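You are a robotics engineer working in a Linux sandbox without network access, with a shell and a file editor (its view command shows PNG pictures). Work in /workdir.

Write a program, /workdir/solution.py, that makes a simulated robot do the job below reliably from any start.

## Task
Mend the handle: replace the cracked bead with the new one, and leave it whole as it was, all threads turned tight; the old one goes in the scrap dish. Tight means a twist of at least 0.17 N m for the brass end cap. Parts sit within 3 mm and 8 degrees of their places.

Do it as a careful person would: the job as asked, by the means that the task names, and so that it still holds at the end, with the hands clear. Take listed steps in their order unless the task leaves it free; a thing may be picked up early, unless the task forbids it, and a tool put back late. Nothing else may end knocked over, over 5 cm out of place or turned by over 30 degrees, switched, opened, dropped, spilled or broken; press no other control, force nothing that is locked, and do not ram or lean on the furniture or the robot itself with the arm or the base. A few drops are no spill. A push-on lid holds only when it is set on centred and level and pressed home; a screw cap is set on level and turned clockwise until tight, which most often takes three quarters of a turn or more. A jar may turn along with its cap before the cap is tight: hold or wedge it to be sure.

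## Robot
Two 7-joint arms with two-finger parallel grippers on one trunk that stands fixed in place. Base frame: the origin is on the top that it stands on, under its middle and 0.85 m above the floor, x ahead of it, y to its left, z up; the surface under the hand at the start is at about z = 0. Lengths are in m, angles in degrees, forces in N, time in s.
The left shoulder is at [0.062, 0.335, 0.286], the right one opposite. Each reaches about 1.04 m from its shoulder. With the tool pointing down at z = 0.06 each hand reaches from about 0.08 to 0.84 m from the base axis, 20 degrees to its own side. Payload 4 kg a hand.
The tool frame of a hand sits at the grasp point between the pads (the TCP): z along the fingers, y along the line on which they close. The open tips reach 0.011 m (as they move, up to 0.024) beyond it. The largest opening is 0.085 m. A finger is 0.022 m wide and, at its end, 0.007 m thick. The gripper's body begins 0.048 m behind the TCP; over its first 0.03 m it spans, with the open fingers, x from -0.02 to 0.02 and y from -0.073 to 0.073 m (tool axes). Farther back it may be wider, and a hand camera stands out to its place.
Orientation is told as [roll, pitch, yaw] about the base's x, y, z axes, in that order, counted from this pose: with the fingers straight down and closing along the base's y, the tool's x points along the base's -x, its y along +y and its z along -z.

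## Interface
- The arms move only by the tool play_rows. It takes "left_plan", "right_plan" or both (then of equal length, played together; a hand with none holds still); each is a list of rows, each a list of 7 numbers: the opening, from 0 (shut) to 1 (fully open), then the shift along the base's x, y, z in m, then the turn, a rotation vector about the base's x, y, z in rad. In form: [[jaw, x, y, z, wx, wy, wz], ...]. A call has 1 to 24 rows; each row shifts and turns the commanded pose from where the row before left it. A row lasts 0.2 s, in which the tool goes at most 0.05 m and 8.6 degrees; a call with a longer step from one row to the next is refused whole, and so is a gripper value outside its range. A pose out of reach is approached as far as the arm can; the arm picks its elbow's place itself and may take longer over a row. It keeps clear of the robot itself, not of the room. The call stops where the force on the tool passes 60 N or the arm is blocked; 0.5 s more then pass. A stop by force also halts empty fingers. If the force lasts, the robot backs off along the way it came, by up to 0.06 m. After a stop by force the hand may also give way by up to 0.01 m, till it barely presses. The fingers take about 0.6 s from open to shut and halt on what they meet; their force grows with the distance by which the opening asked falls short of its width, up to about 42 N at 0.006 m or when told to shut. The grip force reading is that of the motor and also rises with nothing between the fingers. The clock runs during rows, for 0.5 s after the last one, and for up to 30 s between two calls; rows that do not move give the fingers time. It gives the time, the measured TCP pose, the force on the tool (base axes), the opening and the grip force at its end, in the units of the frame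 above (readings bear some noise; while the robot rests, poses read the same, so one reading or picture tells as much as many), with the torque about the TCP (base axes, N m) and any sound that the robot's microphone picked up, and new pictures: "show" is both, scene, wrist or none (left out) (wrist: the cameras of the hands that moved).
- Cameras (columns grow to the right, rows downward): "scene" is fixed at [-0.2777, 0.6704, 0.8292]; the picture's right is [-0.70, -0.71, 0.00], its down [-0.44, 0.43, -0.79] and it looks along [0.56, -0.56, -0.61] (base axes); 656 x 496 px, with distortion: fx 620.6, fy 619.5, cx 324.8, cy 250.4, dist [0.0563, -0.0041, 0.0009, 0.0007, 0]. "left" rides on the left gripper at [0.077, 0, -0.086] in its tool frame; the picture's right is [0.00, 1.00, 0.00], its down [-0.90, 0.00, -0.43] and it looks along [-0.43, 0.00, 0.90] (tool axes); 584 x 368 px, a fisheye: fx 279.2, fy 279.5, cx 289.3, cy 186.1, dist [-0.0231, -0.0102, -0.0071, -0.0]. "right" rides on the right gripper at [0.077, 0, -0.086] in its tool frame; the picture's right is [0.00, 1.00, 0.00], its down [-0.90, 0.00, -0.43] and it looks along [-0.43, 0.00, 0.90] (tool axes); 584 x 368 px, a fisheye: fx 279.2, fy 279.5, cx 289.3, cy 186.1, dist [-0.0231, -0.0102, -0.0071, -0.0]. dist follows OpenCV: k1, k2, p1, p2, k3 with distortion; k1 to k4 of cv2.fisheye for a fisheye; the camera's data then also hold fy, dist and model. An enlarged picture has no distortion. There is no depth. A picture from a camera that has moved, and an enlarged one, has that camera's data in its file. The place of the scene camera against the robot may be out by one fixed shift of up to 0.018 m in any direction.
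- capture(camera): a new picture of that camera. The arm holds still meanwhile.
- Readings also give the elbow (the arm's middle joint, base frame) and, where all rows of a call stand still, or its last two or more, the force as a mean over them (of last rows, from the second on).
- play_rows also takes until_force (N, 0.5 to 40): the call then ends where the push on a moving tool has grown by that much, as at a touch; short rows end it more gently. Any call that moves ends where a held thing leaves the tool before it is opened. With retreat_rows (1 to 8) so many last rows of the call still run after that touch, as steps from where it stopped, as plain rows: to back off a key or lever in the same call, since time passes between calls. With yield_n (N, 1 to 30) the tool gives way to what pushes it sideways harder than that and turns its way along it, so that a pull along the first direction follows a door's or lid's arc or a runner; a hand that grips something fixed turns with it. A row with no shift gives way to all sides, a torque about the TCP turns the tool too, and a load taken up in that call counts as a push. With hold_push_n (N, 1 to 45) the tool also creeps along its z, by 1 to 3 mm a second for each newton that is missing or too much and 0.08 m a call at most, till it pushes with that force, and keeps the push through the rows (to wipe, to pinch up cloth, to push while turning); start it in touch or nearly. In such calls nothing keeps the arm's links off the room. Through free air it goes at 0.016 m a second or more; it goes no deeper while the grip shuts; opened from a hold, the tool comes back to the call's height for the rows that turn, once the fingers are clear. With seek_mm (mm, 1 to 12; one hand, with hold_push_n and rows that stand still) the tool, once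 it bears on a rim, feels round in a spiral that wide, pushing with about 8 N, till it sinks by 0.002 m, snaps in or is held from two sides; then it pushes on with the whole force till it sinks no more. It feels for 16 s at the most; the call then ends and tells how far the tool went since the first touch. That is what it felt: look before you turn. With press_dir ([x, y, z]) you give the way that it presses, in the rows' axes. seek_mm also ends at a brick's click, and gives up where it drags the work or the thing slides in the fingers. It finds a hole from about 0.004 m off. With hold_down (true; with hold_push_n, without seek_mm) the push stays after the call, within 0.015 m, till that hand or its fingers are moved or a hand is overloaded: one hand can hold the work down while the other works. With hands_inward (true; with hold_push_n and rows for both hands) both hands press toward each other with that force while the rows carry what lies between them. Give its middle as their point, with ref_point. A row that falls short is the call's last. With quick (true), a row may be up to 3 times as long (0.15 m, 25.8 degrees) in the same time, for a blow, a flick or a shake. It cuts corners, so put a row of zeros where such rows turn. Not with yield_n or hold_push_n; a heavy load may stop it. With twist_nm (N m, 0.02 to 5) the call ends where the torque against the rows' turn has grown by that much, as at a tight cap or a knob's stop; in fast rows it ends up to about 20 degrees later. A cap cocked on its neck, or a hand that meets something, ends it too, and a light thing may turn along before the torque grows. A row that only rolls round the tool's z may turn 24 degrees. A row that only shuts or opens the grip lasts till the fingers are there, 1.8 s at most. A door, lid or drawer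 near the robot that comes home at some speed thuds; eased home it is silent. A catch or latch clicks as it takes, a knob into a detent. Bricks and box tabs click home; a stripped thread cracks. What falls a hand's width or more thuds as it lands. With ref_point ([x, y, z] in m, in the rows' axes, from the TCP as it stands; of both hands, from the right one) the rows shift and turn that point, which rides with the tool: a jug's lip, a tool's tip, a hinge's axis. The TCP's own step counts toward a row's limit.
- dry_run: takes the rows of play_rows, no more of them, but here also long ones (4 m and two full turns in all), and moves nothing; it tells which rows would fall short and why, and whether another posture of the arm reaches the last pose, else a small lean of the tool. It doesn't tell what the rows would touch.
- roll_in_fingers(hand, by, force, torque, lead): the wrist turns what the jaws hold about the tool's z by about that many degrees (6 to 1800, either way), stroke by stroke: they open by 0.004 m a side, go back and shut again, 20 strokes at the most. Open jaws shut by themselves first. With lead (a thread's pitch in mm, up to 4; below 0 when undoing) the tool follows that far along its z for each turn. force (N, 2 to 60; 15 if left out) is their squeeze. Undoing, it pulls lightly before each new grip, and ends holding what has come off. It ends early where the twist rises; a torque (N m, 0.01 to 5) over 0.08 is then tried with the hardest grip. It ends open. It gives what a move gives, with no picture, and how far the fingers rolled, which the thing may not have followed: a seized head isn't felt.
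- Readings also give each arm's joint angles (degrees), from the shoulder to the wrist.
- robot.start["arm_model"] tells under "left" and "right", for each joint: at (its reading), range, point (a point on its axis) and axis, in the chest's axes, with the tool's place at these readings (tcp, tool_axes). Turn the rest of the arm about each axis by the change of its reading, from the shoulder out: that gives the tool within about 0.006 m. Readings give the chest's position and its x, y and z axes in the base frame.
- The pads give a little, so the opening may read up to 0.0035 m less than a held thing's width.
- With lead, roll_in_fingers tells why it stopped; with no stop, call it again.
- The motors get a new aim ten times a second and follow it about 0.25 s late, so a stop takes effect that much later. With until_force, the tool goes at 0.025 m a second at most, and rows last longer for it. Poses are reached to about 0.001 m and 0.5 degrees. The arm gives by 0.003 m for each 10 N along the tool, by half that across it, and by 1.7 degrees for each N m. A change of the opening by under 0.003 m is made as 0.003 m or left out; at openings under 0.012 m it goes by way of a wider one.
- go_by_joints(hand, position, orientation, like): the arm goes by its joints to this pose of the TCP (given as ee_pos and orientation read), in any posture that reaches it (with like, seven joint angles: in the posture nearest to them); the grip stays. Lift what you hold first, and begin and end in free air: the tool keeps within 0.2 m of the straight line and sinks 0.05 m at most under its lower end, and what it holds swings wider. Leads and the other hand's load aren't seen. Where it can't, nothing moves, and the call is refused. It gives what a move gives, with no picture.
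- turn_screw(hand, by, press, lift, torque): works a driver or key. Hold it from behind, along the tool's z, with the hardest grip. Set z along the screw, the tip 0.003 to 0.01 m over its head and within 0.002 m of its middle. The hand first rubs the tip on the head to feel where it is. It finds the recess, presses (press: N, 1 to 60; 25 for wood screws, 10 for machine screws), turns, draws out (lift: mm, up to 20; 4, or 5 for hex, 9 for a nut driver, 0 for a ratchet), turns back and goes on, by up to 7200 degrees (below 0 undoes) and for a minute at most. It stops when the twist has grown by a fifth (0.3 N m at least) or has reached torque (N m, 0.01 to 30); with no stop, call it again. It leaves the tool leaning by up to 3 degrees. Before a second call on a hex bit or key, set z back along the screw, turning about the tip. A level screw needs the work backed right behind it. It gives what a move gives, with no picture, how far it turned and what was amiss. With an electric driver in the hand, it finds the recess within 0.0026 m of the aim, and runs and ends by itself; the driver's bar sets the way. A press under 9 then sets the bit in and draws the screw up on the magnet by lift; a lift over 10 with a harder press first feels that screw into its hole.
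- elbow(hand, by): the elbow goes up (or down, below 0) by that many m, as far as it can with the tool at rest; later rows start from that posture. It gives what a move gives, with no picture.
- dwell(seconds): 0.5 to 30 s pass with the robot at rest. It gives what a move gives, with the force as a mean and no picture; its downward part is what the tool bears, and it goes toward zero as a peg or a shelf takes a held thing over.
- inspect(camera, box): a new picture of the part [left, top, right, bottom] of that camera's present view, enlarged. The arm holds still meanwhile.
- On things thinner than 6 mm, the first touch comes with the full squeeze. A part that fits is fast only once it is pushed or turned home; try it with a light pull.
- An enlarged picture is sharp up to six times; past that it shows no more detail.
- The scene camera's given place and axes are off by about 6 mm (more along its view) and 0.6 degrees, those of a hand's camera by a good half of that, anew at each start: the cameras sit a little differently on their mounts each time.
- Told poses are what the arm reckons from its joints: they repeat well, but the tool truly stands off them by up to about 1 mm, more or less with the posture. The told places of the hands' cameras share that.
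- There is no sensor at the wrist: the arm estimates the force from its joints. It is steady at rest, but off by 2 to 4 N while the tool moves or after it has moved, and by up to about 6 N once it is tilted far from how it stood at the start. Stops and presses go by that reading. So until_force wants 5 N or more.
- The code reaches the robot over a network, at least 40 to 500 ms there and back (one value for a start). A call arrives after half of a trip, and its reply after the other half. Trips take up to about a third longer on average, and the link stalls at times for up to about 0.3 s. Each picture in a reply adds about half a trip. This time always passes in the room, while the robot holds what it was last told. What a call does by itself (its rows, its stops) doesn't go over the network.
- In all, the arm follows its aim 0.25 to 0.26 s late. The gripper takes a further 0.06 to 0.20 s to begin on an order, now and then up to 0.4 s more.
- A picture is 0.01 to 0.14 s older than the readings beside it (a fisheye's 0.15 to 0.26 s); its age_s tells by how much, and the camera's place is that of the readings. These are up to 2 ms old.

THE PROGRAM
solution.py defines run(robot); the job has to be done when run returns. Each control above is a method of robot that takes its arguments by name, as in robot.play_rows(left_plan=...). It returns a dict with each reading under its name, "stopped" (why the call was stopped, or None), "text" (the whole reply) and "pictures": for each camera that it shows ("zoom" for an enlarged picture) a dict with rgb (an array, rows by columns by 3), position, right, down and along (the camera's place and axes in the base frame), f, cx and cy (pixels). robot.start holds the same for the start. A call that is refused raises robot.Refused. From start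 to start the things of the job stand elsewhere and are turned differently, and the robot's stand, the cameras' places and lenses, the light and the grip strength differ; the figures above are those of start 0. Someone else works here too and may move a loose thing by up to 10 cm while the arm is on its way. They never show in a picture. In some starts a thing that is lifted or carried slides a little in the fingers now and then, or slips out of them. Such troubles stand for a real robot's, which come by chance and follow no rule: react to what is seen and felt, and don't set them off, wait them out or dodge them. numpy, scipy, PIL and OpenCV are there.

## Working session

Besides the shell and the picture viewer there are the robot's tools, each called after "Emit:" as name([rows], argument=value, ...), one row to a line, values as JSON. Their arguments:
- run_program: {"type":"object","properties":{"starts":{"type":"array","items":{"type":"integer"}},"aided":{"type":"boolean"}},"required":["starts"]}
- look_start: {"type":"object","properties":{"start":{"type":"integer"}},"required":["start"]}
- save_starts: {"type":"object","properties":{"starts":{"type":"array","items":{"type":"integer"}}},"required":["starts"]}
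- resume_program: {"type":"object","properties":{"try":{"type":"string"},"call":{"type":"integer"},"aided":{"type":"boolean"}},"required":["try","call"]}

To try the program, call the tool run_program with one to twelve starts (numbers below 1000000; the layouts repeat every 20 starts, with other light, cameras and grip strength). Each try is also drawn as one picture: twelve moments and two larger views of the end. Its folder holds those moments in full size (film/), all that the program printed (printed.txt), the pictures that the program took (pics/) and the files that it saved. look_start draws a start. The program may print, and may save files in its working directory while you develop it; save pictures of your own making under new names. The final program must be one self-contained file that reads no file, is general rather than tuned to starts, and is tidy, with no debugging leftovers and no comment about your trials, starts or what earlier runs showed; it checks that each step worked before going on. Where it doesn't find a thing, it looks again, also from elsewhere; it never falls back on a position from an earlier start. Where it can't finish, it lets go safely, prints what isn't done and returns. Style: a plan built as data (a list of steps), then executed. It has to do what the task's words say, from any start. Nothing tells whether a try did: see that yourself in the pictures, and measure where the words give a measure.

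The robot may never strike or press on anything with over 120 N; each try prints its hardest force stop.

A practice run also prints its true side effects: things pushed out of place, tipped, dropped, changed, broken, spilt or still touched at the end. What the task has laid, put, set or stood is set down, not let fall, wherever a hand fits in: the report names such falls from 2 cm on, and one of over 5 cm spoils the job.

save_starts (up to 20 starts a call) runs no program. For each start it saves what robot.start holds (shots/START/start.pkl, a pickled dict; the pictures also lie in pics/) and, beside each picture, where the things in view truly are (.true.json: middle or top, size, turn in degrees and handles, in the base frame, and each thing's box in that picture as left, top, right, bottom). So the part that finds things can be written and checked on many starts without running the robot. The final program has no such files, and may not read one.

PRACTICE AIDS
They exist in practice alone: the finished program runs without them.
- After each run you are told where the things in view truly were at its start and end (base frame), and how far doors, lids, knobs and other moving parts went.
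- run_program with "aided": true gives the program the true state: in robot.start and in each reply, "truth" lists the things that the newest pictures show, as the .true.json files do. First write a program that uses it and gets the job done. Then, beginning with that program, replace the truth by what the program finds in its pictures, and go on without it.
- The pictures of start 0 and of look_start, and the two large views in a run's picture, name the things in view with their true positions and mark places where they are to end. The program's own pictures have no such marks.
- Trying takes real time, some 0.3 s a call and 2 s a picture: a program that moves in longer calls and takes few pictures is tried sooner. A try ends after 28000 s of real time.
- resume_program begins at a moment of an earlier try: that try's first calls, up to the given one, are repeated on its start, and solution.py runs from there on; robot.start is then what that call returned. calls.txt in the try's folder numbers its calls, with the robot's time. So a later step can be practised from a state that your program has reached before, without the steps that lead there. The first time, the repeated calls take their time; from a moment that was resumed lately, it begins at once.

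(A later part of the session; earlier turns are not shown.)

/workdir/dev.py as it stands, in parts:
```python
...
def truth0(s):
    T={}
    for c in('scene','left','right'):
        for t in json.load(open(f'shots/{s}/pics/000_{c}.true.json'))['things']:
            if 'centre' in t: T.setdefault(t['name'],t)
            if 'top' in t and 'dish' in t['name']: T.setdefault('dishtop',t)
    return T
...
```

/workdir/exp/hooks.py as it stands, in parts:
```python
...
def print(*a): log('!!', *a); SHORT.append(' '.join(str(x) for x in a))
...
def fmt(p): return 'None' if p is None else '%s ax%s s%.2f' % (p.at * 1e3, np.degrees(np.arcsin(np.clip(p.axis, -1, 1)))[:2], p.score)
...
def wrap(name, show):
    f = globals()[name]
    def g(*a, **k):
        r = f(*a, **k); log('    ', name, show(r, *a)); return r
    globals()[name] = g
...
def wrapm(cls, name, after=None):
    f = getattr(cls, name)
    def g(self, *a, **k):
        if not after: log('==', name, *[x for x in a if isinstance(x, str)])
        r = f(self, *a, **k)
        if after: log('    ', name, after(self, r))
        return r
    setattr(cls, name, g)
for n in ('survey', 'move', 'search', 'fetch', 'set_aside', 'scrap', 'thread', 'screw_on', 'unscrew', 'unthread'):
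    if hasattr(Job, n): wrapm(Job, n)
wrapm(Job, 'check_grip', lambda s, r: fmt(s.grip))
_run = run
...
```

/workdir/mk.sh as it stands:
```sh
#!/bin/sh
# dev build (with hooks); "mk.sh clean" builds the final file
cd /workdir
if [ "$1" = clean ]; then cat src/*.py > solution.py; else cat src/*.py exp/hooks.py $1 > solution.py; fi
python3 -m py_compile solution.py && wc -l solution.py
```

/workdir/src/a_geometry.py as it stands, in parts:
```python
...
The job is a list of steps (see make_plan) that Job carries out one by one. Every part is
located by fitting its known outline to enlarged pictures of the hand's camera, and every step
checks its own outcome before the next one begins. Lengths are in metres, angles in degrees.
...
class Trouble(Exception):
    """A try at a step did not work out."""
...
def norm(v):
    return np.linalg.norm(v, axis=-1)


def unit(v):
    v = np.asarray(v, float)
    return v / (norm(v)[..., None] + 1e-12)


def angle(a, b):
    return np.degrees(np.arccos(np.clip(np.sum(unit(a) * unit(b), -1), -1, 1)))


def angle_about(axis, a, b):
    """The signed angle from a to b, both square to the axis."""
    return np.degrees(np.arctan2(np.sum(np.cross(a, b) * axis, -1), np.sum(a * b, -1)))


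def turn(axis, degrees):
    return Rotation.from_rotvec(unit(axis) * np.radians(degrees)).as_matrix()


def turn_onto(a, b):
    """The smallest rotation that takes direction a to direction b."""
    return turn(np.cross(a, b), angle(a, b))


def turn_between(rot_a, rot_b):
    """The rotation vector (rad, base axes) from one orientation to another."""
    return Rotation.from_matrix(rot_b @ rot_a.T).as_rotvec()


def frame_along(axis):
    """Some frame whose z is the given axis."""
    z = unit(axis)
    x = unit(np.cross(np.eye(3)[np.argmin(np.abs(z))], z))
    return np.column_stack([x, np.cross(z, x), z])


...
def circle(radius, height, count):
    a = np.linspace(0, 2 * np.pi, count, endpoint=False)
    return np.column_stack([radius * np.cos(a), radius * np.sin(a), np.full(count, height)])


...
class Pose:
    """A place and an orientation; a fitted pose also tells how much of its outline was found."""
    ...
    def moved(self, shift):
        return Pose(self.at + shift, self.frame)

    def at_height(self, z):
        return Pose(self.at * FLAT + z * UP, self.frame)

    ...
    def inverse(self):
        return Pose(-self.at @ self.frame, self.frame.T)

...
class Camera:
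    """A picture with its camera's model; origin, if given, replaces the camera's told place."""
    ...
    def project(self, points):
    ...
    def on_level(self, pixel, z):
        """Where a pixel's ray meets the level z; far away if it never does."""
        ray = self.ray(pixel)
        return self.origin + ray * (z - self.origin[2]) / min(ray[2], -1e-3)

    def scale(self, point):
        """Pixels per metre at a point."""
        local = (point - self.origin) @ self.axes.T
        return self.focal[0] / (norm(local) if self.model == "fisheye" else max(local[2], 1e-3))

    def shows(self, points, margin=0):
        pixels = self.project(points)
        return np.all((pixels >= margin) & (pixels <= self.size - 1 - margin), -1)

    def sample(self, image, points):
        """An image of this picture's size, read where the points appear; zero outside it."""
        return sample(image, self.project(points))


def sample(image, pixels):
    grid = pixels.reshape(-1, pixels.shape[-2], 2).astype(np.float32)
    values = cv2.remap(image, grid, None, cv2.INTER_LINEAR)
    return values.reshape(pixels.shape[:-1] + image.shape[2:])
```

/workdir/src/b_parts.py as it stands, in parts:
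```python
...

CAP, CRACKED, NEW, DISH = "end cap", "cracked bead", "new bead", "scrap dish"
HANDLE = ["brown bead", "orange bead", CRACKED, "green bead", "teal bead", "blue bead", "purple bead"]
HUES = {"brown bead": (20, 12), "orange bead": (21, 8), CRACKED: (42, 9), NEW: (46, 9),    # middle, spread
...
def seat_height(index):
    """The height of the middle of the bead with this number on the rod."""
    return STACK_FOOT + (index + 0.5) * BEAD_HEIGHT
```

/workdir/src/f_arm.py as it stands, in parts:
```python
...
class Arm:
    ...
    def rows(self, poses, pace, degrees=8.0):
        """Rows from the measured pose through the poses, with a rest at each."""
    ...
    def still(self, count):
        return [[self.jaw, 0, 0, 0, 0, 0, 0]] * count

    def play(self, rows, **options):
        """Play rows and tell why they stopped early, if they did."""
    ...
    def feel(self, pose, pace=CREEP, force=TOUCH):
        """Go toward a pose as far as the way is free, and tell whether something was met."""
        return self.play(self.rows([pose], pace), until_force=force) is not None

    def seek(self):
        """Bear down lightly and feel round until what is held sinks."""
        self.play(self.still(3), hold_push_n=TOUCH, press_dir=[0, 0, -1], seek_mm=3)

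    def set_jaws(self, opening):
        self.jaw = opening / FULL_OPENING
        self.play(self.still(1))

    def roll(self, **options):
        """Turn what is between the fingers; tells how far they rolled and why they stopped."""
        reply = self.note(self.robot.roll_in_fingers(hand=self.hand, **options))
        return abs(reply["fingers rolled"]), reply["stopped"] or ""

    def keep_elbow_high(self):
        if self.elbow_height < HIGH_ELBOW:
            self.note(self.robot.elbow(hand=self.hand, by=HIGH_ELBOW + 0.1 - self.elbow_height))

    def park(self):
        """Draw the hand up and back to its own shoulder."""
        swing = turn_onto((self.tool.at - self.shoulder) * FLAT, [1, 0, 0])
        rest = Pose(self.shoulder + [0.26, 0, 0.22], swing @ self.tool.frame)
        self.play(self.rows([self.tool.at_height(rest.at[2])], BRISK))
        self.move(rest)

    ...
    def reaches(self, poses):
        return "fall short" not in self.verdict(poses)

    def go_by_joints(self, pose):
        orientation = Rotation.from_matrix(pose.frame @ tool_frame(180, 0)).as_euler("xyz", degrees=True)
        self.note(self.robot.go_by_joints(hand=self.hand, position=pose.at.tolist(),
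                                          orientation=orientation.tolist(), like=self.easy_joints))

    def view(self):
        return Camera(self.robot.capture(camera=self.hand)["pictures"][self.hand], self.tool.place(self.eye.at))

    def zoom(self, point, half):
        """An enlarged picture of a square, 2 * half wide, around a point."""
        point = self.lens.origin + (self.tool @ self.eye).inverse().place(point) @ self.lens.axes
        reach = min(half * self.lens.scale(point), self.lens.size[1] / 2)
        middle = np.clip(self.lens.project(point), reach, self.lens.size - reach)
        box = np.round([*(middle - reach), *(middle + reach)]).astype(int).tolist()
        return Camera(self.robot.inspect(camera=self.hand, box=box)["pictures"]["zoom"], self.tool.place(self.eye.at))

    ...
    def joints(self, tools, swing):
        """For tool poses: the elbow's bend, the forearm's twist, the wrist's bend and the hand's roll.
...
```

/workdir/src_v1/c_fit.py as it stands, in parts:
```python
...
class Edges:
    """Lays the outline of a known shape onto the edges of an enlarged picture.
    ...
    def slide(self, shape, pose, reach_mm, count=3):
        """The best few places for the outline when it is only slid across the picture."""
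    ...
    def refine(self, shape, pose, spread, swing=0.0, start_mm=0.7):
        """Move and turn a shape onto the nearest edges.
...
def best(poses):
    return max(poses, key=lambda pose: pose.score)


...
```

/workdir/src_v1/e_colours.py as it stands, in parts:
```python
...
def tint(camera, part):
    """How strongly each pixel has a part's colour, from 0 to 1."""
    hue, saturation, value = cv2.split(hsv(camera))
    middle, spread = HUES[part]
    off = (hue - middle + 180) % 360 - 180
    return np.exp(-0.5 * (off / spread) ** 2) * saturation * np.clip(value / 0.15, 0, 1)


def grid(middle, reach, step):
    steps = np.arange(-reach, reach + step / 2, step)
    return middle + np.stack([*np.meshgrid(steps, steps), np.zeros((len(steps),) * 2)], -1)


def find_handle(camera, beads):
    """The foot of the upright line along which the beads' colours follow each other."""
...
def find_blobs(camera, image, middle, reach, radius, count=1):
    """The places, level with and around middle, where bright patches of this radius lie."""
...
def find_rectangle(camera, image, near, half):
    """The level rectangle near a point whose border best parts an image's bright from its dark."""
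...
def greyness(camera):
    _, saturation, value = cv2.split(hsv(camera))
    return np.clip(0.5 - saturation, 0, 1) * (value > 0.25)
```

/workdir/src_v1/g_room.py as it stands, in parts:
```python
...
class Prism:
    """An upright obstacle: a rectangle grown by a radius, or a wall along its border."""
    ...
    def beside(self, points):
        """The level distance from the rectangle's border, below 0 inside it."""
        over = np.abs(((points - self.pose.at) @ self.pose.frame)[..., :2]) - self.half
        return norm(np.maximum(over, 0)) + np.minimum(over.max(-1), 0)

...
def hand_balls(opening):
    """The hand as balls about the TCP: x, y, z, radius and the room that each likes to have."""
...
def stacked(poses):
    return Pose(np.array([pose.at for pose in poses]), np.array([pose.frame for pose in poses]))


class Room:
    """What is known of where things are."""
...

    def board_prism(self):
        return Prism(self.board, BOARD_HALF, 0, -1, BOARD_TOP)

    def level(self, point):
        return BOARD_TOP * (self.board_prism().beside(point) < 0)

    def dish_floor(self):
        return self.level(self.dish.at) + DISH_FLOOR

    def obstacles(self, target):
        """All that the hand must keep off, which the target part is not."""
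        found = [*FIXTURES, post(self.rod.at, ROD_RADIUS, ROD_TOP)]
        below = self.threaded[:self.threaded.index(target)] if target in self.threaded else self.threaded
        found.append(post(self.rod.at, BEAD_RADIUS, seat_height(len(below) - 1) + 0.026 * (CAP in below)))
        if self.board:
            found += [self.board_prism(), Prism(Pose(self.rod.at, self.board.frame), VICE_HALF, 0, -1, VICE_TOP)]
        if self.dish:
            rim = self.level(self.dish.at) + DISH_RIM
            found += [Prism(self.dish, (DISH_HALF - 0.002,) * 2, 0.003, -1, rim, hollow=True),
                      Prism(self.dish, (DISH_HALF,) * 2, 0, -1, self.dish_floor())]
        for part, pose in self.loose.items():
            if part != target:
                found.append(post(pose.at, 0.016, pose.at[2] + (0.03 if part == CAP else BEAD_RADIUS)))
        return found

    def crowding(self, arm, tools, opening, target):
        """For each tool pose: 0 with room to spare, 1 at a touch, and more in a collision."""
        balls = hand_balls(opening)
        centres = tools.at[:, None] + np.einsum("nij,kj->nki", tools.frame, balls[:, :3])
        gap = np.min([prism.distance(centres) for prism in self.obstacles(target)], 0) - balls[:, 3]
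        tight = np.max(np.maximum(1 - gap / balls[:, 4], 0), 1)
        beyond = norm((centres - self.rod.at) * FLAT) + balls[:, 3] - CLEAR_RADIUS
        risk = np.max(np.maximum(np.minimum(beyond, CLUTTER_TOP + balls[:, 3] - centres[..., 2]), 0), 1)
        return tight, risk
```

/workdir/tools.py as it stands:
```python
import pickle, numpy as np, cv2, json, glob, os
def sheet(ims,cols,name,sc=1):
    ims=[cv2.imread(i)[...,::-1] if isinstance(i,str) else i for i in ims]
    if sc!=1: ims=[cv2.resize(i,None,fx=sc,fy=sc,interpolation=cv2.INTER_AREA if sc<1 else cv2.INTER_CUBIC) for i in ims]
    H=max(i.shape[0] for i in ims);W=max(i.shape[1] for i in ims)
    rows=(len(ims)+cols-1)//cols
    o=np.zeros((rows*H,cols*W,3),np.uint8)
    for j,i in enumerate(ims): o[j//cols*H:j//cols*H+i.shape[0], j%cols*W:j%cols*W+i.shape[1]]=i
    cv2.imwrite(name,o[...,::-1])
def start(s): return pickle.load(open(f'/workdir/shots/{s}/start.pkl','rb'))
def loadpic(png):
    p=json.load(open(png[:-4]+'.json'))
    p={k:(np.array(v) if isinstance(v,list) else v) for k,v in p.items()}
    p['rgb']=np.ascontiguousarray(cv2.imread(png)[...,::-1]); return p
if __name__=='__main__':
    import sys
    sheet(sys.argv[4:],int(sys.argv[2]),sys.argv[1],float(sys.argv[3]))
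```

```bash
cd /workdir && cat > src/h_pilot.py <<'E'
# ---------------------------------------------------------------- choosing poses and ways

TRAVEL_HEIGHT = 0.30
WORKING_LEANS = (50, 55, 60, 65)    # of the fingers against a bead's bore, so that the rod passes the hand
ANY_LEANS = range(0, 125, 5)
HEADINGS = range(0, 360, 10)


def raised(tool):
    return tool.moved(np.maximum(TRAVEL_HEIGHT - tool.at[..., 2:], 0) * UP)


def bench_way(tool):
    """The way in to a pose on the bench: by one to look from and one just above it."""
    over = tool.moved(0.015 * UP)
    return [over.moved(-0.08 * tool.axis), over, tool]


def rod_way(tool):
    return [raised(tool), tool]


def grip_point(part, frame):
    """Where a part should lie between the pads, so that their lowest corner stays off the bench."""
    return np.array([0, 0, 0.0115]) - (0.0095 if part == CAP else 0.0065) * unit(frame[2] * [1, 0, 1])


def grasps(part, pose, leans):
    """Tool poses that take a part across its axis, with the fingers at these leans to that axis."""
    ends = [pose.axis] if part == CAP else [pose.axis, -pose.axis]
    about_axis = [tool_frame(heading, lean) for heading in HEADINGS for lean in leans]
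    frames = [frame for end in ends for frame in frame_along(end) @ np.array(about_axis) if frame[2, 2] < -0.35]
    return [Pose(pose.at - frame @ grip_point(part, frame), frame) for frame in frames]


def holding(grip, frame, at, lying=False):
    """The tool pose, turned least from a frame, that has the held part at a point, upright or lying."""
    axis = frame @ grip.axis
    frame = turn_onto(axis, axis * FLAT if lying else UP) @ frame
    return Pose(at - frame @ grip.at, frame)


def all_round(tool, point, headings=HEADINGS):
    """A tool pose, swung about the upright through a point."""
    return [Pose(point + swing @ (tool.at - point), swing @ tool.frame) for swing in (turn(UP, h) for h in headings)]


def placings(part, grip, frame, spots, lying):
    """Tool poses that rest a held part on any of the spots, or as near above as the fingertips allow."""
    tool = holding(grip, frame, middle_height(part, lying) * UP, lying)
    tips = np.array([ball for ball in hand_balls(OPEN) if ball[2] > 0])
    tool = tool.moved(max(0.0015 - np.min(tool.place(tips[:, :3])[:, 2] - tips[:, 3]), 0) * UP)
    return [swung.moved(spot) for swung in all_round(tool, np.zeros(3), HEADINGS[::2]) for spot in spots]


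class Pilot:
    """Takes one arm through the room."""

    def __init__(self, arm, room):
        self.arm, self.room = arm, room

    def costs(self, options, way, target, opening=OPEN):
        """How awkward each tool pose is, with its way in; infinite where the hand would touch something."""
        stops = way(stacked(options))
        stops = [raised(stops[0]), *stops]
        samples = [a.moved((b.at - a.at) * share) for a, b in zip(stops, stops[1:]) for share in (0.4, 0.7, 1.0)]
        tight, risk = np.max([self.room.crowding(tools, opening, target) for tools in samples], 0)
        strain = np.max([self.arm.strain(tools) for tools in stops], 0)
        distance = norm((stops[-1].at - self.arm.tool.at) * FLAT)
        twist = norm(turn_between(self.arm.first_tool.frame, stops[-1].frame))
        return np.where(tight < 1.2, strain + 2 * tight ** 2 + risk / 0.03 + distance / 0.4 + twist / 2.5, np.inf)

    def choose(self, options, way, target=None, extra=0.0, opening=OPEN):
        """The easiest of these tool poses whose way in is clear and in reach, or None."""
        if not options:
            return None
        costs = self.costs(options, way, target, opening) + extra
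        by_joints = None
        for tool in [options[i] for i in np.argsort(costs)[:8] if costs[i] < 30]:
            for route in self.routes(way(tool)[0]):
                verdict = self.arm.verdict(route + way(tool)[1:])
                if "fall short" not in verdict:
                    return tool
                if "another posture" in verdict:
                    by_joints = by_joints or tool
        return by_joints

    def routes(self, goal):
        """Ways to a goal over the handle's top: the straight one, and one that unwinds the wrist."""
        here = self.arm.tool
        if norm((goal.at - here.at) * FLAT) < 0.025 and norm(turn_between(here.frame, goal.frame)) < 0.3:
            return [[goal]]
        first, last = raised(here), raised(goal)
        middle = (first.at + last.at) / 2
        unwound = Pose(middle, turn_onto([1, 0, 0], (middle - self.arm.shoulder) * FLAT) @ tool_frame(0, 0))
        return [[first, last, goal], [first, unwound, last, goal]]

    def travel(self, goal):
        route = next((route for route in self.routes(goal) if self.arm.reaches(route)), None)
        if route is None:
            self.arm.move(raised(self.arm.tool).moved(0.05 * UP))
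            self.arm.go_by_joints(raised(goal).moved(0.05 * UP))
        elif len(route) > 1:
            self.arm.move(*route[:-1])
            self.arm.keep_elbow_high()
        self.arm.move(goal)

    def vantage(self, point, leans, used=()):
        """Go where the hand's camera looks straight at a point, from another side than the used ones."""
        options = []
        for frame in (tool_frame(heading, lean) for heading in HEADINGS for lean in leans):
            eye, along = frame @ self.arm.eye.at, frame @ self.arm.eye.axis
            distance = (TRAVEL_HEIGHT + 0.02 + eye[2] - point[2]) / -along[2]
            if all(norm(turn_between(frame, other.frame)) > 0.8 for other in used):
                options.append(Pose(point - distance * along - eye, frame))
        tool = self.choose(options, lambda tools: [tools])
        if tool:
            self.travel(tool)
        return tool


E
cat > src/i_eyes.py <<'E'
# ---------------------------------------------------------------- recognising the parts

def resting_frames(part):
    """The ways in which a part may rest on the bench, the upright ones first."""
    if part == CAP:
        fallen = [turn(UP, yaw) @ turn([0, 1, 0], tilt) @ turn(UP, spin)
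                  for tilt, spin in ((90, 0), (90, 90), (90, 45), (90, 135), (112, 90)) for yaw in range(0, 360, 20)]
        return [*(turn(UP, yaw) for yaw in range(0, 180, 15)), *fallen]
    return [np.eye(3), *(turn(UP, yaw) @ turn([0, 1, 0], 90) for yaw in range(0, 180, 15)),
            *(turn(UP, yaw) @ turn([0, 1, 0], 45) for yaw in range(0, 360, 45))]


def is_lying(pose):
    return abs(pose.axis[2]) < 0.7


def middle_height(part, lying=False):
    """How high above the bench the middle of a resting part is."""
    if part == CAP:
        return CAP_RADIUS if lying else CAP_WALL / 2
    return BEAD_RADIUS if lying else BEAD_HEIGHT / 2


def cracked_share(camera, bead):
    """How much of the side of a bead that faces the camera lies on thin dark lines."""
    barrel = bead.place(np.concatenate([circle(0.0131, h, 120) for h in np.linspace(-0.006, 0.006, 9)]))
    barrel = barrel[angle(barrel - bead.at, camera.origin - bead.at) < 65]
    light = cv2.GaussianBlur(camera.rgb[..., 0].astype(np.float32), (0, 0), 0.8)
    width = int(0.003 * camera.scale(bead.at)) | 1
    filled = cv2.morphologyEx(light, cv2.MORPH_CLOSE, np.ones((width, width)))
    return np.mean(camera.sample(light / (filled + 1), barrel) < 0.6) if len(barrel) else 0.0


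def looks_like(camera, part, pose):
    spots = pose.at + circle(0.008, 0, 16) @ camera.axes
    return pose.score > 0.55 and np.median(camera.sample(tint(camera, part), spots)) > 0.13


def fit_part(camera, part, guesses, reach_mm, spread, swing):
    """The part's pose near the first of the guesses that fits well, else the best; None if none fits."""
    edges, shape, fits = Edges(camera, guesses[0].at), cap_shape if part == CAP else bead_shape, []
    swing = (swing, swing, 8 * (part == CAP))
    for guess in guesses:
        fits += [edges.refine(shape, start, spread, swing) for start in edges.slide(shape, guess, reach_mm, 2)]
        if best(fits).score > 0.78:
            break
    return best(fits) if looks_like(camera, part, best(fits)) else None


def fit_resting(camera, part, near):
    """A part that rests within two centimetres of a pose, whichever way up."""
    blob = find_blobs(camera, tint(camera, part), near.at, 0.022, BEAD_RADIUS)[0]
    if blob.score < 0.1:
        return None
    guesses = [Pose(blob.at, frame) for frame in (near.frame, *resting_frames(part))]
    fit = fit_part(camera, part, guesses, 9 if part == CAP else 4, 0.004, 8)
    if fit is None or part in (CRACKED, NEW) and (cracked_share(camera, fit) > 0.015) != (part == CRACKED):
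        return None
    if abs(fit.axis[2]) > 0.98:
        fit.frame = turn_onto(fit.axis, np.sign(fit.axis[2]) * UP) @ fit.frame
    return fit


def fit_on_rod(camera, part, at):
    """A part that sits on the rod at a given height."""
    frames = resting_frames(part)[:12 if part == CAP else 1]
    return fit_part(camera, part, [Pose(at, frame) for frame in frames], 9 if part == CAP else 5,
                    (0.003, 0.003, 0.001), 1)


def fit_held(camera, part, expected, across):
    """A part in the fingers, which may have slid, or turned about the line across them or its own axis."""
    frames = [turn(across, tilt) @ expected.frame for tilt in (0, 15, -15, 30, -30, 50, -50)]
    frames += [expected.frame @ turn(UP, spin) for spin in range(15, 180 * (part == CAP), 15)]
    return fit_part(camera, part, [Pose(expected.at, frame) for frame in frames], 10, 0.003, 5)


def fit_tip(camera, near):
    edges = Edges(camera, near)
    starts = edges.slide(tip_shape, Pose(near, np.eye(3)), 3)
    return best(edges.refine(tip_shape, start, (0.001, 0.001, 0.0001), start_mm=0.4) for start in starts)


def without(camera, image, points):
    """An image with the known parts at these points blanked out."""
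    for point in points:
        if camera.shows(point):
            cv2.circle(image, np.int32(camera.project(point)).tolist(), int(0.017 * camera.scale(point)), 0, -1)
    return image


class Lookout:
    """Finds things with the cameras and keeps the room's record of them."""

    def __init__(self, pilot):
        self.pilot, self.arm, self.room = pilot, pilot.arm, pilot.room

    def views(self, points, leans=(25, 40)):
        """Pictures from the hand's camera: of each point in turn, then of each from other sides."""
        sides = [[] for _ in points]
        for point, used in [*zip(points, sides)] * 3:
            tool = self.pilot.vantage(point, leans, used)
            if tool:
                used.append(tool)
                yield self.arm.view()

    def handle_views(self):
        return self.views([self.room.rod.at + 0.1 * UP], (45, 55))

    def find_board(self):
        room = self.room
        for camera in self.handle_views():
            rod = find_handle(camera, HANDLE)
            board = find_rectangle(camera, greyness(camera), rod.at + BOARD_TOP * UP, BOARD_HALF)
            if rod.score > 0.2 and board.score > 0.04:
                room.rod, room.board = rod, board
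                return
        raise Trouble("the handle on its board is not to be seen")

    def find_dish(self):
        room = self.room
        for camera in self.views([room.dish.at, *(room.rod.at + circle(0.17, 0.02, 3))]):
            red = tint(camera, DISH)
            blob = find_blobs(camera, red, room.rod.at + (BOARD_TOP + 0.012) * UP, 0.33, DISH_HALF)[0]
            dish = find_rectangle(camera, red, blob.at, np.full(2, DISH_HALF))
            if dish.score > 0.3:
                room.dish = dish
                return
        raise Trouble("the scrap dish is not to be seen")

    def examine(self, part, near):
        """A close look at a part that should rest near a pose; gives its pose or None."""
        camera = self.arm.zoom(near.at, 0.038)
        pose = fit_resting(camera, part, near)
        if pose:
            height = self.room.level(pose.at) + middle_height(part, is_lying(pose))
            if abs(height - pose.at[2]) < 0.003:
                pose.at = camera.on_level(camera.project(pose.at), height)
        return pose

    def confirm(self, part):
        """Correct the record of a loose part by a close look, or strike it out."""
        pose = self.examine(part, self.room.loose.pop(part))
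        if pose is None:
            raise Trouble(f"the {part} is not where it was thought to be")
        self.room.loose[part] = pose
        return pose

    def on_rod(self, part, height):
        at = self.room.rod.at + height * UP
        pose = fit_on_rod(self.arm.zoom(at + 0.003 * UP, 0.035 if part == CAP else 0.024), part, at)
        return pose if pose and abs(pose.at[2] - height) < 0.006 else None

    def search(self, part):
        """Look for a part: from where the hand is, on the rod, and then all around the handle."""
        room = self.room
        if self.spot(self.arm.view(), part) or self.spot_on_rod(part):
            return
        scene = Camera(self.arm.robot.capture(camera="scene")["pictures"]["scene"])
        points = [hint.at for hint in self.hints(scene, part) if hint.score > 0.38]
        if not any(self.spot(camera, part) for camera in self.views([*points, *(room.rod.at + circle(0.13, 0.016, 4))])):
            raise Trouble(f"the {part} is nowhere to be seen")

    def hints(self, camera, part):
        """Where a picture has patches of a part's colour that are not other, known parts."""
        room = self.room
        known = [pose.at for pose in room.loose.values()]
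        known += [room.rod.at + seat_height(i) * UP for i in np.arange(0, len(room.threaded) - 0.5, 0.5)]
        image = without(camera, tint(camera, part), known)
        blobs = find_blobs(camera, image, room.rod.at + 0.016 * UP, 0.45, BEAD_RADIUS, 3)
        return [blob for blob in blobs if blob.score > 0.15 and norm(blob.at - room.rod.at) < 0.45]

    def spot(self, camera, part):
        for hint in self.hints(camera, part):
            pose = self.examine(part, hint)
            if pose:
                self.room.loose[part] = pose
                return True
        return False

    def spot_on_rod(self, part):
        """A part that got away over the rod may have slid down it, or hang on its thread."""
        room = self.room
        if CAP in room.threaded or not self.pilot.vantage(room.rod.at + LEDGE * UP, (55, 65)):
            return False
        caught = self.on_rod(part, CAP_SEAT + THREAD_LENGTH if part == CAP else LEDGE + BEAD_HEIGHT / 2)
        if caught:
            room.loose[part] = caught
        elif part != CAP and self.on_rod(part, seat_height(len(room.threaded))):
            room.threaded.append(part)
        return room.knows(part)


E
python3 - <<'E'
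def sub(path,a,b,n=1):
    s=open(path).read(); assert s.count(a)>=1,(path,a); open(path,'w').write(s.replace(a,b,n))
sub('src/g_room.py','''    def board_prism(self):
        return Prism(self.board, BOARD_HALF, 0, -1, BOARD_TOP)

    def level(self, point):
        return BOARD_TOP * (self.board_prism().beside(point) < 0)

    def dish_floor(self):
        return self.level(self.dish.at) + DISH_FLOOR
''','''    def knows(self, part):
        return part in self.threaded or part in self.loose

    def board_prism(self):
        return Prism(self.board, BOARD_HALF, 0, -1, BOARD_TOP)

    def in_dish(self, point):
        return np.abs(self.dish.inverse().place(point)[:2]).max() < DISH_HALF - 0.006

    def level(self, point):
        """The height of what lies under a point: the bench, the board or the dish's floor."""
        if self.in_dish(point):
            return BOARD_TOP * (self.board_prism().beside(self.dish.at) < 0) + DISH_FLOOR
        return BOARD_TOP * (self.board_prism().beside(point) < 0)
''')
sub('src/g_room.py','''        if self.dish:
            rim = self.level(self.dish.at) + DISH_RIM
            found += [Prism(self.dish, (DISH_HALF - 0.002,) * 2, 0.003, -1, rim, hollow=True),
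                      Prism(self.dish, (DISH_HALF,) * 2, 0, -1, self.dish_floor())]
''','''            floor = self.level(self.dish.at)
            found += [Prism(self.dish, (DISH_HALF - 0.002,) * 2, 0.003, -1, floor - DISH_FLOOR + DISH_RIM, hollow=True),
                      Prism(self.dish, (DISH_HALF,) * 2, 0, -1, floor)]
''')
sub('src/g_room.py','def crowding(self, arm, tools, opening, target):\n        """For each tool pose: 0 with room to spare, 1 at a touch, and more in a collision."""',
'''def crowding(self, tools, opening, target):
        """For each tool pose: how tight it is (0 with room to spare, 1 at a touch), and how far it
        reaches in among things that were not looked at."""''')
E
cat > src/j_job.py <<'E'
# ---------------------------------------------------------------- the job

ASIDE, IN_DISH, ON_ROD = "aside", "into the scrap dish", "on the rod"
SNUG, TIGHT = 0.22, 0.30    # N m


class Job:
    """Each step is a method that tells whether it is finished; it is called again while it is not."""

    def __init__(self, robot):
        self.robot, self.room = robot, Room()
        self.arms = [Arm(robot, hand) for hand in ("left", "right")]
        self.arm = self.pilot = self.lookout = None
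        self.held = self.grip = None    # the part in the hand, and its pose in the tool's frame
        self.ring = None                # how the cap's ring stood
        self.tightened = False

    # ------------------------------------------------------------ steps

    def choose_hand(self):
        """Find the handle and the dish roughly; the hand on the side away from the dish does the work."""
        room = self.room
        cameras = [Camera(picture) for picture in self.robot.start["pictures"].values()]
        room.rod = best(find_handle(camera, HANDLE) for camera in cameras)
        if room.rod.score < 0.2:
            for arm in self.arms:
                arm.park()
            cameras = [Camera(self.robot.capture(camera=name)["pictures"][name]) for name in self.robot.start["pictures"]]
            room.rod = best(find_handle(camera, HANDLE) for camera in cameras)
        if room.rod.score < 0.15:
            raise Trouble("the handle is not to be seen")
        room.dish = best(find_blobs(camera, tint(camera, DISH), room.rod.at + DISH_RIM * UP, 0.25, DISH_HALF)[0]
                         for camera in cameras)
        far_side = 2 * room.rod.at - room.dish.at
        self.arm, idle = sorted(self.arms, key=lambda arm: norm((arm.shoulder - far_side) * FLAT))
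        self.pilot = Pilot(self.arm, room)
        self.lookout = Lookout(self.pilot)
        idle.park()
        return True

    def calibrate(self):
        return self.arm.calibrate() or any(self.arm.calibrate() for _ in self.lookout.handle_views())

    def survey(self):
        self.lookout.find_board()
        self.lookout.search(NEW)
        self.lookout.find_dish()
        return True

    def move(self, part, where):
        """Do the next thing that brings a part nearer to where it belongs."""
        room = self.room
        if part == self.held:
            if where == IN_DISH:
                self.scrap()
            elif where == ASIDE or not self.grip_suits_rod():
                self.set_aside()
            else:
                self.screw_on() if part == CAP else self.thread()
        elif not room.knows(part):
            self.lookout.search(part)
        elif not self.is_at(part, where):
            if part in room.loose:
                self.fetch(part)
            else:
                self.unscrew() if part == CAP else self.unthread(part)
        return self.is_at(part, where)

    def is_at(self, part, where):
        room = self.room
        if where == ON_ROD:
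            return part in room.threaded and (part != CAP or self.tightened)
        if part not in room.loose:
            return False
        return room.in_dish(room.loose[part].at) if where == IN_DISH else room.loose[part].at[2] < VICE_TOP

    def look_into_dish(self):
        self.lookout.find_dish()
        if CRACKED in self.room.loose:
            self.lookout.confirm(CRACKED)
        return True

    def inspect_handle(self):
        """With the hand drawn back: the beads must show in their order."""
        beads = self.room.threaded[:-1]
        return any(find_handle(camera, beads).score > 0.2 for camera in self.lookout.handle_views())

    def recover(self):
        """After a trouble: note a lost part, open empty fingers and draw the hand up."""
        if self.arm:
            self.arm.play(self.arm.still(3))
            if not self.held or self.arm.opening < 0.015:
                self.let_go()
            self.arm.play(self.arm.rows([raised(self.arm.tool)], SLOW))

    # ------------------------------------------------------------ holding

    def close_on(self, part, pose):
        self.arm.set_jaws(SHUT)
        if not 0.018 < self.arm.opening < 0.031:
            raise Trouble(f"the fingers did not close on the {part}")
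        self.room.forget(part)
        self.held, self.grip = part, self.arm.tool.inverse() @ pose
        self.grip.at[1] = 0
        if part != CAP:
            self.grip.frame = frame_along(self.grip.axis * np.sign(self.grip.axis @ [1, 0, -1]))

    def let_go(self, opening=OPEN):
        self.arm.set_jaws(opening)
        self.held = self.grip = None

    def held_pose(self):
        return self.arm.tool @ self.grip

    def check_hold(self):
        if self.arm.opening < 0.015:
            raise Trouble(f"the {self.held} slipped out of the fingers")

    def see_grip(self, camera):
        """See how the held part lies in the fingers now, and tell whether that could be made out."""
        self.check_hold()
        pose = fit_held(camera, self.held, self.held_pose(), self.arm.tool.frame[:, 1])
        if pose:
            self.grip = self.arm.tool.inverse() @ pose
        return pose is not None

    def grip_suits_rod(self):
        """The cap must turn true with the wrist; a bead's bore must lead the rod past the hand."""
        if self.held == CAP:
            return angle(self.grip.axis, -UP) < 4 and norm(self.grip.at * FLAT) < 0.0025
        return 43 < angle(self.grip.axis, -UP) < 72 and self.grip.axis[0] > 0.6 and abs(self.grip.axis[1]) < 0.15

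    # ------------------------------------------------------------ taking

    def come_over(self, part, height, lean, gap):
        """Bring the open hand a gap over a part on the rod; gives the part's pose and the grasp for it."""
        room = self.room
        guess = Pose(room.rod.at + height * UP, np.eye(3))
        tool = self.pilot.choose(grasps(part, guess, [lean]), rod_way, part)
        if tool is None:
            raise Trouble(f"the hand cannot get at the {part}")
        self.pilot.travel(raised(tool))
        self.arm.move(tool.moved(gap * UP), pace=STEADY)
        seen = self.lookout.on_rod(part, height)
        if seen is None:
            raise Trouble(f"the {part} is not to be made out on the rod")
        room.rod = Pose(seen.at * FLAT, np.eye(3))
        return seen.at_height(height), tool.moved(room.rod.at - guess.at * FLAT)

    def unscrew(self):
        arm = self.arm
        cap, tool = self.come_over(CAP, CAP_SEAT, 0, 0.04)
        self.ring = self.ring or cap
        arm.move(tool.moved(0.008 * UP), pace=SLOW)
        arm.move(tool, pace=SLOW)
        if not any("come off" in arm.roll(by=-1800, force=60, lead=-THREAD_PITCH)[1] for _ in range(5)):
            raise Trouble("the cap does not come off")
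        self.close_on(CAP, Pose(arm.tool.place(grip_point(CAP, tool.frame)), np.eye(3)))
        arm.move(arm.tool.moved(0.03 * UP), pace=SLOW)
        self.check_hold()

    def unthread(self, part):
        bead, tool = self.come_over(part, seat_height(self.room.threaded.index(part)), 60, 0.008)
        self.arm.move(tool, pace=2 * CREEP)
        self.close_on(part, Pose(bead.at, np.eye(3)))
        self.arm.move(self.arm.tool.at_height(ROD_TOP + 0.04), pace=SLOW)
        self.check_hold()

    def fetch(self, part):
        """Pick a loose part up, looking at it anew from far and from near."""
        arm = self.arm
        arm.set_jaws(OPEN)
        tool = self.choose_grasp(part)
        self.pilot.travel(bench_way(tool)[0])
        from_far = self.lookout.confirm(part)
        back, over, tool = bench_way(self.choose_grasp(part, tool))
        self.pilot.travel(back)
        arm.move(over, pace=SLOW)
        pose = self.lookout.confirm(part)
        shift = (pose.at - from_far.at) * FLAT
        if norm(shift) > 0.005:
            raise Trouble(f"the {part} has moved")
        arm.feel(tool.moved(shift), pace=2 * CREEP, force=8)
        self.close_on(part, pose)
        arm.move(*bench_way(arm.tool)[1::-1], pace=STEADY)
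        self.check_hold()

    def choose_grasp(self, part, like=None):
        """A grasp that suits the rod if there is room for one, else any."""
        pose = self.room.loose[part]
        for leans in ([0] if part == CAP and not is_lying(pose) else WORKING_LEANS, ANY_LEANS):
            options = grasps(part, pose, leans)
            extra = [3 * norm(turn_between(tool.frame, like.frame)) if like else 0 for tool in options]
            tool = self.pilot.choose(options, bench_way, part, np.array(extra))
            if tool:
                return tool
        self.room.forget(part)
        raise Trouble(f"the hand cannot get at the {part}")

    # ------------------------------------------------------------ putting down

    def set_aside(self):
        self.set_down(self.room.free_spots(), OPEN)

    def scrap(self):
        self.lookout.find_dish()
        self.set_down(self.room.dish_spots(), NARROW)

    def choose_placing(self, spots, opening):
        """Stand the held part up if the grip allows; else lay it so that it can be taken better."""
        part, grip = self.held, self.grip
        for lying in (False, True):
            options = placings(part, grip, self.arm.tool.frame, spots, lying)
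            extra = self.regrasp_costs(options) if lying and options and part != CRACKED else 0.0
            tool = self.pilot.choose(options, bench_way, part, extra, opening)
            if tool:
                return tool, lying
        raise Trouble(f"there is no room to put the {part} down")

    def regrasp_costs(self, placings):
        """For each way to lay the held part down: how awkward it would be to take it along its axis."""
        costs = []
        for end in (1,) if self.held == CAP else (1, -1):
            parts = [tool @ self.grip for tool in placings]
            frames = [tool_frame(angle_about(UP, [1, 0, 0], end * part.axis), -30) for part in parts]
            tools = [Pose(part.at - frame @ grip_point(self.held, frame), frame) for part, frame in zip(parts, frames)]
            costs.append(self.pilot.costs(tools, bench_way, self.held))
        return np.min(costs, 0)

    def set_down(self, spots, opening):
        arm, part = self.arm, self.held
        tool, lying = self.choose_placing(spots, opening)
        place = tool.place(self.grip.at)
        self.pilot.travel(bench_way(tool)[0])
        self.see_grip(arm.zoom(self.held_pose().at, 0.028))
        tool = holding(self.grip, tool.frame, place, lying)
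        arm.move(bench_way(tool)[1], tool.moved(0.008 * UP), pace=SLOW)
        if not arm.feel(tool.moved(-0.014 * UP)):
            raise Trouble(f"the {part} found nothing to rest on")
        self.check_hold()
        self.room.loose[part] = self.held_pose()
        self.let_go(opening)
        arm.move(*bench_way(arm.tool)[1::-1], pace=STEADY)
        self.lookout.confirm(part)

    # ------------------------------------------------------------ putting on the rod

    def aim_at_rod(self, options):
        """Hold the part beside the rod's tip, so that one picture shows both.

        Gives the tool pose that has the part upright on the rod's axis, at the height 0.
        """
        room, arm = self.room, self.arm
        tool = self.pilot.choose(options, rod_way, self.held)
        if tool is None:
            raise Trouble(f"the {self.held} cannot be brought upright over the rod")
        tool = holding(self.grip, tool.frame, room.rod.at + (ROD_TOP + middle_height(self.held) + 0.01) * UP)
        self.pilot.travel(tool.moved(0.02 * UP if self.held == CAP else 0.022 * unit(tool.frame[:, 0] * FLAT)))
        near = room.rod.at + ROD_TOP * UP
        camera = arm.zoom((near + self.held_pose().at) / 2, 0.032)
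        if not self.see_grip(camera):
            self.set_aside()
            raise Trouble("the part was not to be made out in the fingers")
        if not self.grip_suits_rod():
            raise Trouble(f"the {self.held} has slid in the fingers")
        tip = fit_tip(camera, near)
        return holding(self.grip, tool.frame, (tip.at if tip.score > 0.7 else near) * FLAT)

    def lower_onto_rod(self, options, seat):
        """Lower the held part over the rod until it bears at its seat, feeling round where it catches."""
        arm = self.arm
        base, foot = self.aim_at_rod(options), middle_height(self.held)
        arm.move(base.moved((ROD_TOP + foot + 0.01) * UP), pace=SLOW)
        arm.move(base.moved((ROD_TOP + foot + 0.005) * UP), pace=CREEP)
        stages = [(ROD_TOP + foot + 0.001, CREEP), (LEDGE + foot - 0.004, CREEP), (seat + 0.006, 0.005), (seat - 0.005, CREEP)]
        for _ in range(4):
            for height, pace in stages:
                if seat - 0.006 < height < self.held_pose().at[2] and arm.feel(base.moved(height * UP), pace):
                    break
            self.check_hold()
            if self.held_pose().at[2] > seat + 0.003:
                arm.seek()
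                self.check_hold()
                base = arm.tool.moved(-self.held_pose().at[2] * UP)
            if self.held_pose().at[2] < seat + 0.003:
                return
        raise Trouble(f"the {self.held} does not go down the rod")

    def thread(self):
        room, arm, part = self.room, self.arm, self.held
        seat = room.rod.at + seat_height(len(room.threaded)) * UP
        self.lower_onto_rod(all_round(holding(self.grip, arm.tool.frame, seat), seat), seat[2])
        self.let_go()
        arm.move(arm.tool.moved(0.008 * UP), pace=SLOW)
        if self.lookout.on_rod(part, seat[2]):
            room.threaded.append(part)
        arm.move(raised(arm.tool), pace=STEADY)

    def screw_on(self):
        """Set the cap on so that its ring will end as it stood, and turn it until the twist rises."""
        room, arm = self.room, self.arm
        seat = room.rod.at + (CAP_SEAT + THREAD_LENGTH) * UP
        tool = holding(self.grip, arm.tool.frame, seat)
        swing = angle_about(UP, (tool @ self.grip).frame[:, 0], self.ring.frame[:, 0]) + THREAD_TURN
        self.lower_onto_rod(all_round(tool, seat, (swing, swing + 180)), seat[2])
        self.held = self.grip = None
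        room.threaded.append(CAP)
        turned, stop = 0, ""
        while "twist" not in stop and turned < 2 * THREAD_TURN:
            rolled, stop = arm.roll(by=1800, force=25, lead=THREAD_PITCH, torque=SNUG)
            turned += max(rolled, 60)
        if "twist" not in stop or turned < 0.8 * THREAD_TURN:
            raise Trouble("the cap does not run down its thread")
        arm.roll(by=30, force=60, lead=THREAD_PITCH, torque=TIGHT)
        self.let_go()
        arm.move(arm.tool.moved(0.04 * UP), pace=SLOW)
        self.tightened = self.lookout.on_rod(CAP, CAP_SEAT) is not None
        arm.move(raised(arm.tool), pace=STEADY)


E
cat > src/k_plan.py <<'E'
# ---------------------------------------------------------------- the plan

@dataclass
class Step:
    words: str
    action: object
    details: tuple = ()
    tries: int = 2


def move_step(part, where):
    return Step(f"put the {part} {where}", Job.move, (part, where), tries=16)


def make_plan():
    above = [*HANDLE[HANDLE.index(CRACKED) + 1:], CAP]
    return [Step("find the handle", Job.choose_hand),
            Step("check the hand's camera", Job.calibrate),
            Step("find the board, the new bead and the dish", Job.survey),
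            *(move_step(part, ASIDE) for part in reversed(above)),
            move_step(CRACKED, IN_DISH),
            *(move_step(part, ON_ROD) for part in (NEW, *above)),
            Step("look into the scrap dish", Job.look_into_dish),
            move_step(CRACKED, IN_DISH),
            Step("look the handle over", Job.inspect_handle)]


def carry_out(job, step):
    for _ in range(step.tries):
        try:
            if step.action(job, *step.details):
                return True
        except (Trouble, job.robot.Refused) as trouble:
            print(f"{step.words}: {trouble}")
            job.recover()
    return False


def run(robot):
    job, plan = Job(robot), make_plan()
    for number, step in enumerate(plan):
        if not carry_out(job, step):
            if job.held:
                carry_out(job, move_step(job.held, ASIDE))
            job.recover()
            print("Not done:", "; ".join(step.words for step in plan[number:]))
            return
    print("The handle is mended.")
E
python3 - <<'E'
def sub(path,a,b,n=1):
    s=open(path).read(); assert s.count(a)>=1,(path,a); open(path,'w').write(s.replace(a,b,n))
sub('src/g_room.py','''    def board_prism(self):''','''    def forget(self, part):
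        self.threaded = [other for other in self.threaded if other != part]
        self.loose.pop(part, None)

    def board_prism(self):''')
sub('src/g_room.py','''    def crowding(''','''    def free_spots(self):
        """Places on the board where a part can wait, away from everything else."""
        spots = self.board.place(grid(np.zeros(3), 0.24, 0.03).reshape(-1, 3))
        gaps = [prism.distance(spots + 0.006 * UP) - 0.035 for prism in self.obstacles(None) if prism.high > 0.015]
        gaps += [norm((spots - pose.at) * FLAT) - (0.085 if part == NEW else 0.055) for part, pose in self.loose.items()]
        gaps += [-self.board_prism().beside(spots) - 0.018, norm((spots - self.dish.at) * FLAT) - 0.08]
        return spots[np.min(gaps, 0) > 0]

    def dish_spots(self):
        """Free places on the dish's floor: its middle, or else those around it."""
        middle = self.dish.at_height(self.level(self.dish.at)).at
        spots = [middle, *(middle + circle(0.006, 0, 6))]
        if any(self.in_dish(pose.at) for pose in self.loose.values()):
            spots = middle + circle(0.02, 0, 12)
        return [spot for spot in spots if all(norm((spot - pose.at) * FLAT) > 0.03 for pose in self.loose.values())]

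    def crowding(''')
s=open('exp/hooks.py').read()
s=s.replace("""for n in ('survey', 'move', 'search', 'fetch', 'set_aside', 'scrap', 'thread', 'screw_on', 'unscrew', 'unthread'):
    if hasattr(Job, n): wrapm(Job, n)
wrapm(Job, 'check_grip', lambda s, r: fmt(s.grip))""","""for n in ('survey', 'fetch', 'set_aside', 'scrap', 'thread', 'screw_on', 'unscrew', 'unthread', 'recover', 'look_into_dish', 'inspect_handle'):
    wrapm(Job, n)
for n in ('search', 'spot_on_rod', 'find_dish'): wrapm(Lookout, n)
wrapm(Job, 'see_grip', lambda s, r: '%s %s' % (s.held, fmt(s.grip)))
wrap('cracked_share', lambda r, *a: '%.3f' % r)""")
open('exp/hooks.py','w').write(s)
E
cat > exp/fake.py <<'E'
exec(open('dev.py').read())
import time
def hl(R):
    z = R[:, 2]; x = R[:, 0]; h = z * FLAT + x * FLAT
    return '(h%.0f l%.0f cam%s)' % (np.degrees(np.arctan2(h[1], h[0])), angle(z, -UP), '+' if x[2]>-1e-3 else '-')
def mkjob(s,hand='left'):
    class R: start=start(s)
    job=Job(R); T=truth0(s); job.arm=job.arms[hand=='right']; job.pilot=Pilot(job.arm,job.room); job.lookout=Lookout(job.pilot); room=job.room
    job.arm.verdict=lambda poses:'ok'
    rod=np.array(T['green bead']['centre'])*FLAT; room.rod=Pose(rod,np.eye(3)); room.board=Pose(rod+BOARD_TOP*UP,turn(UP,0 if s==18 else 90))
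    room.dish=Pose(np.array(T['dishtop']['top'])+.008*UP,np.eye(3))
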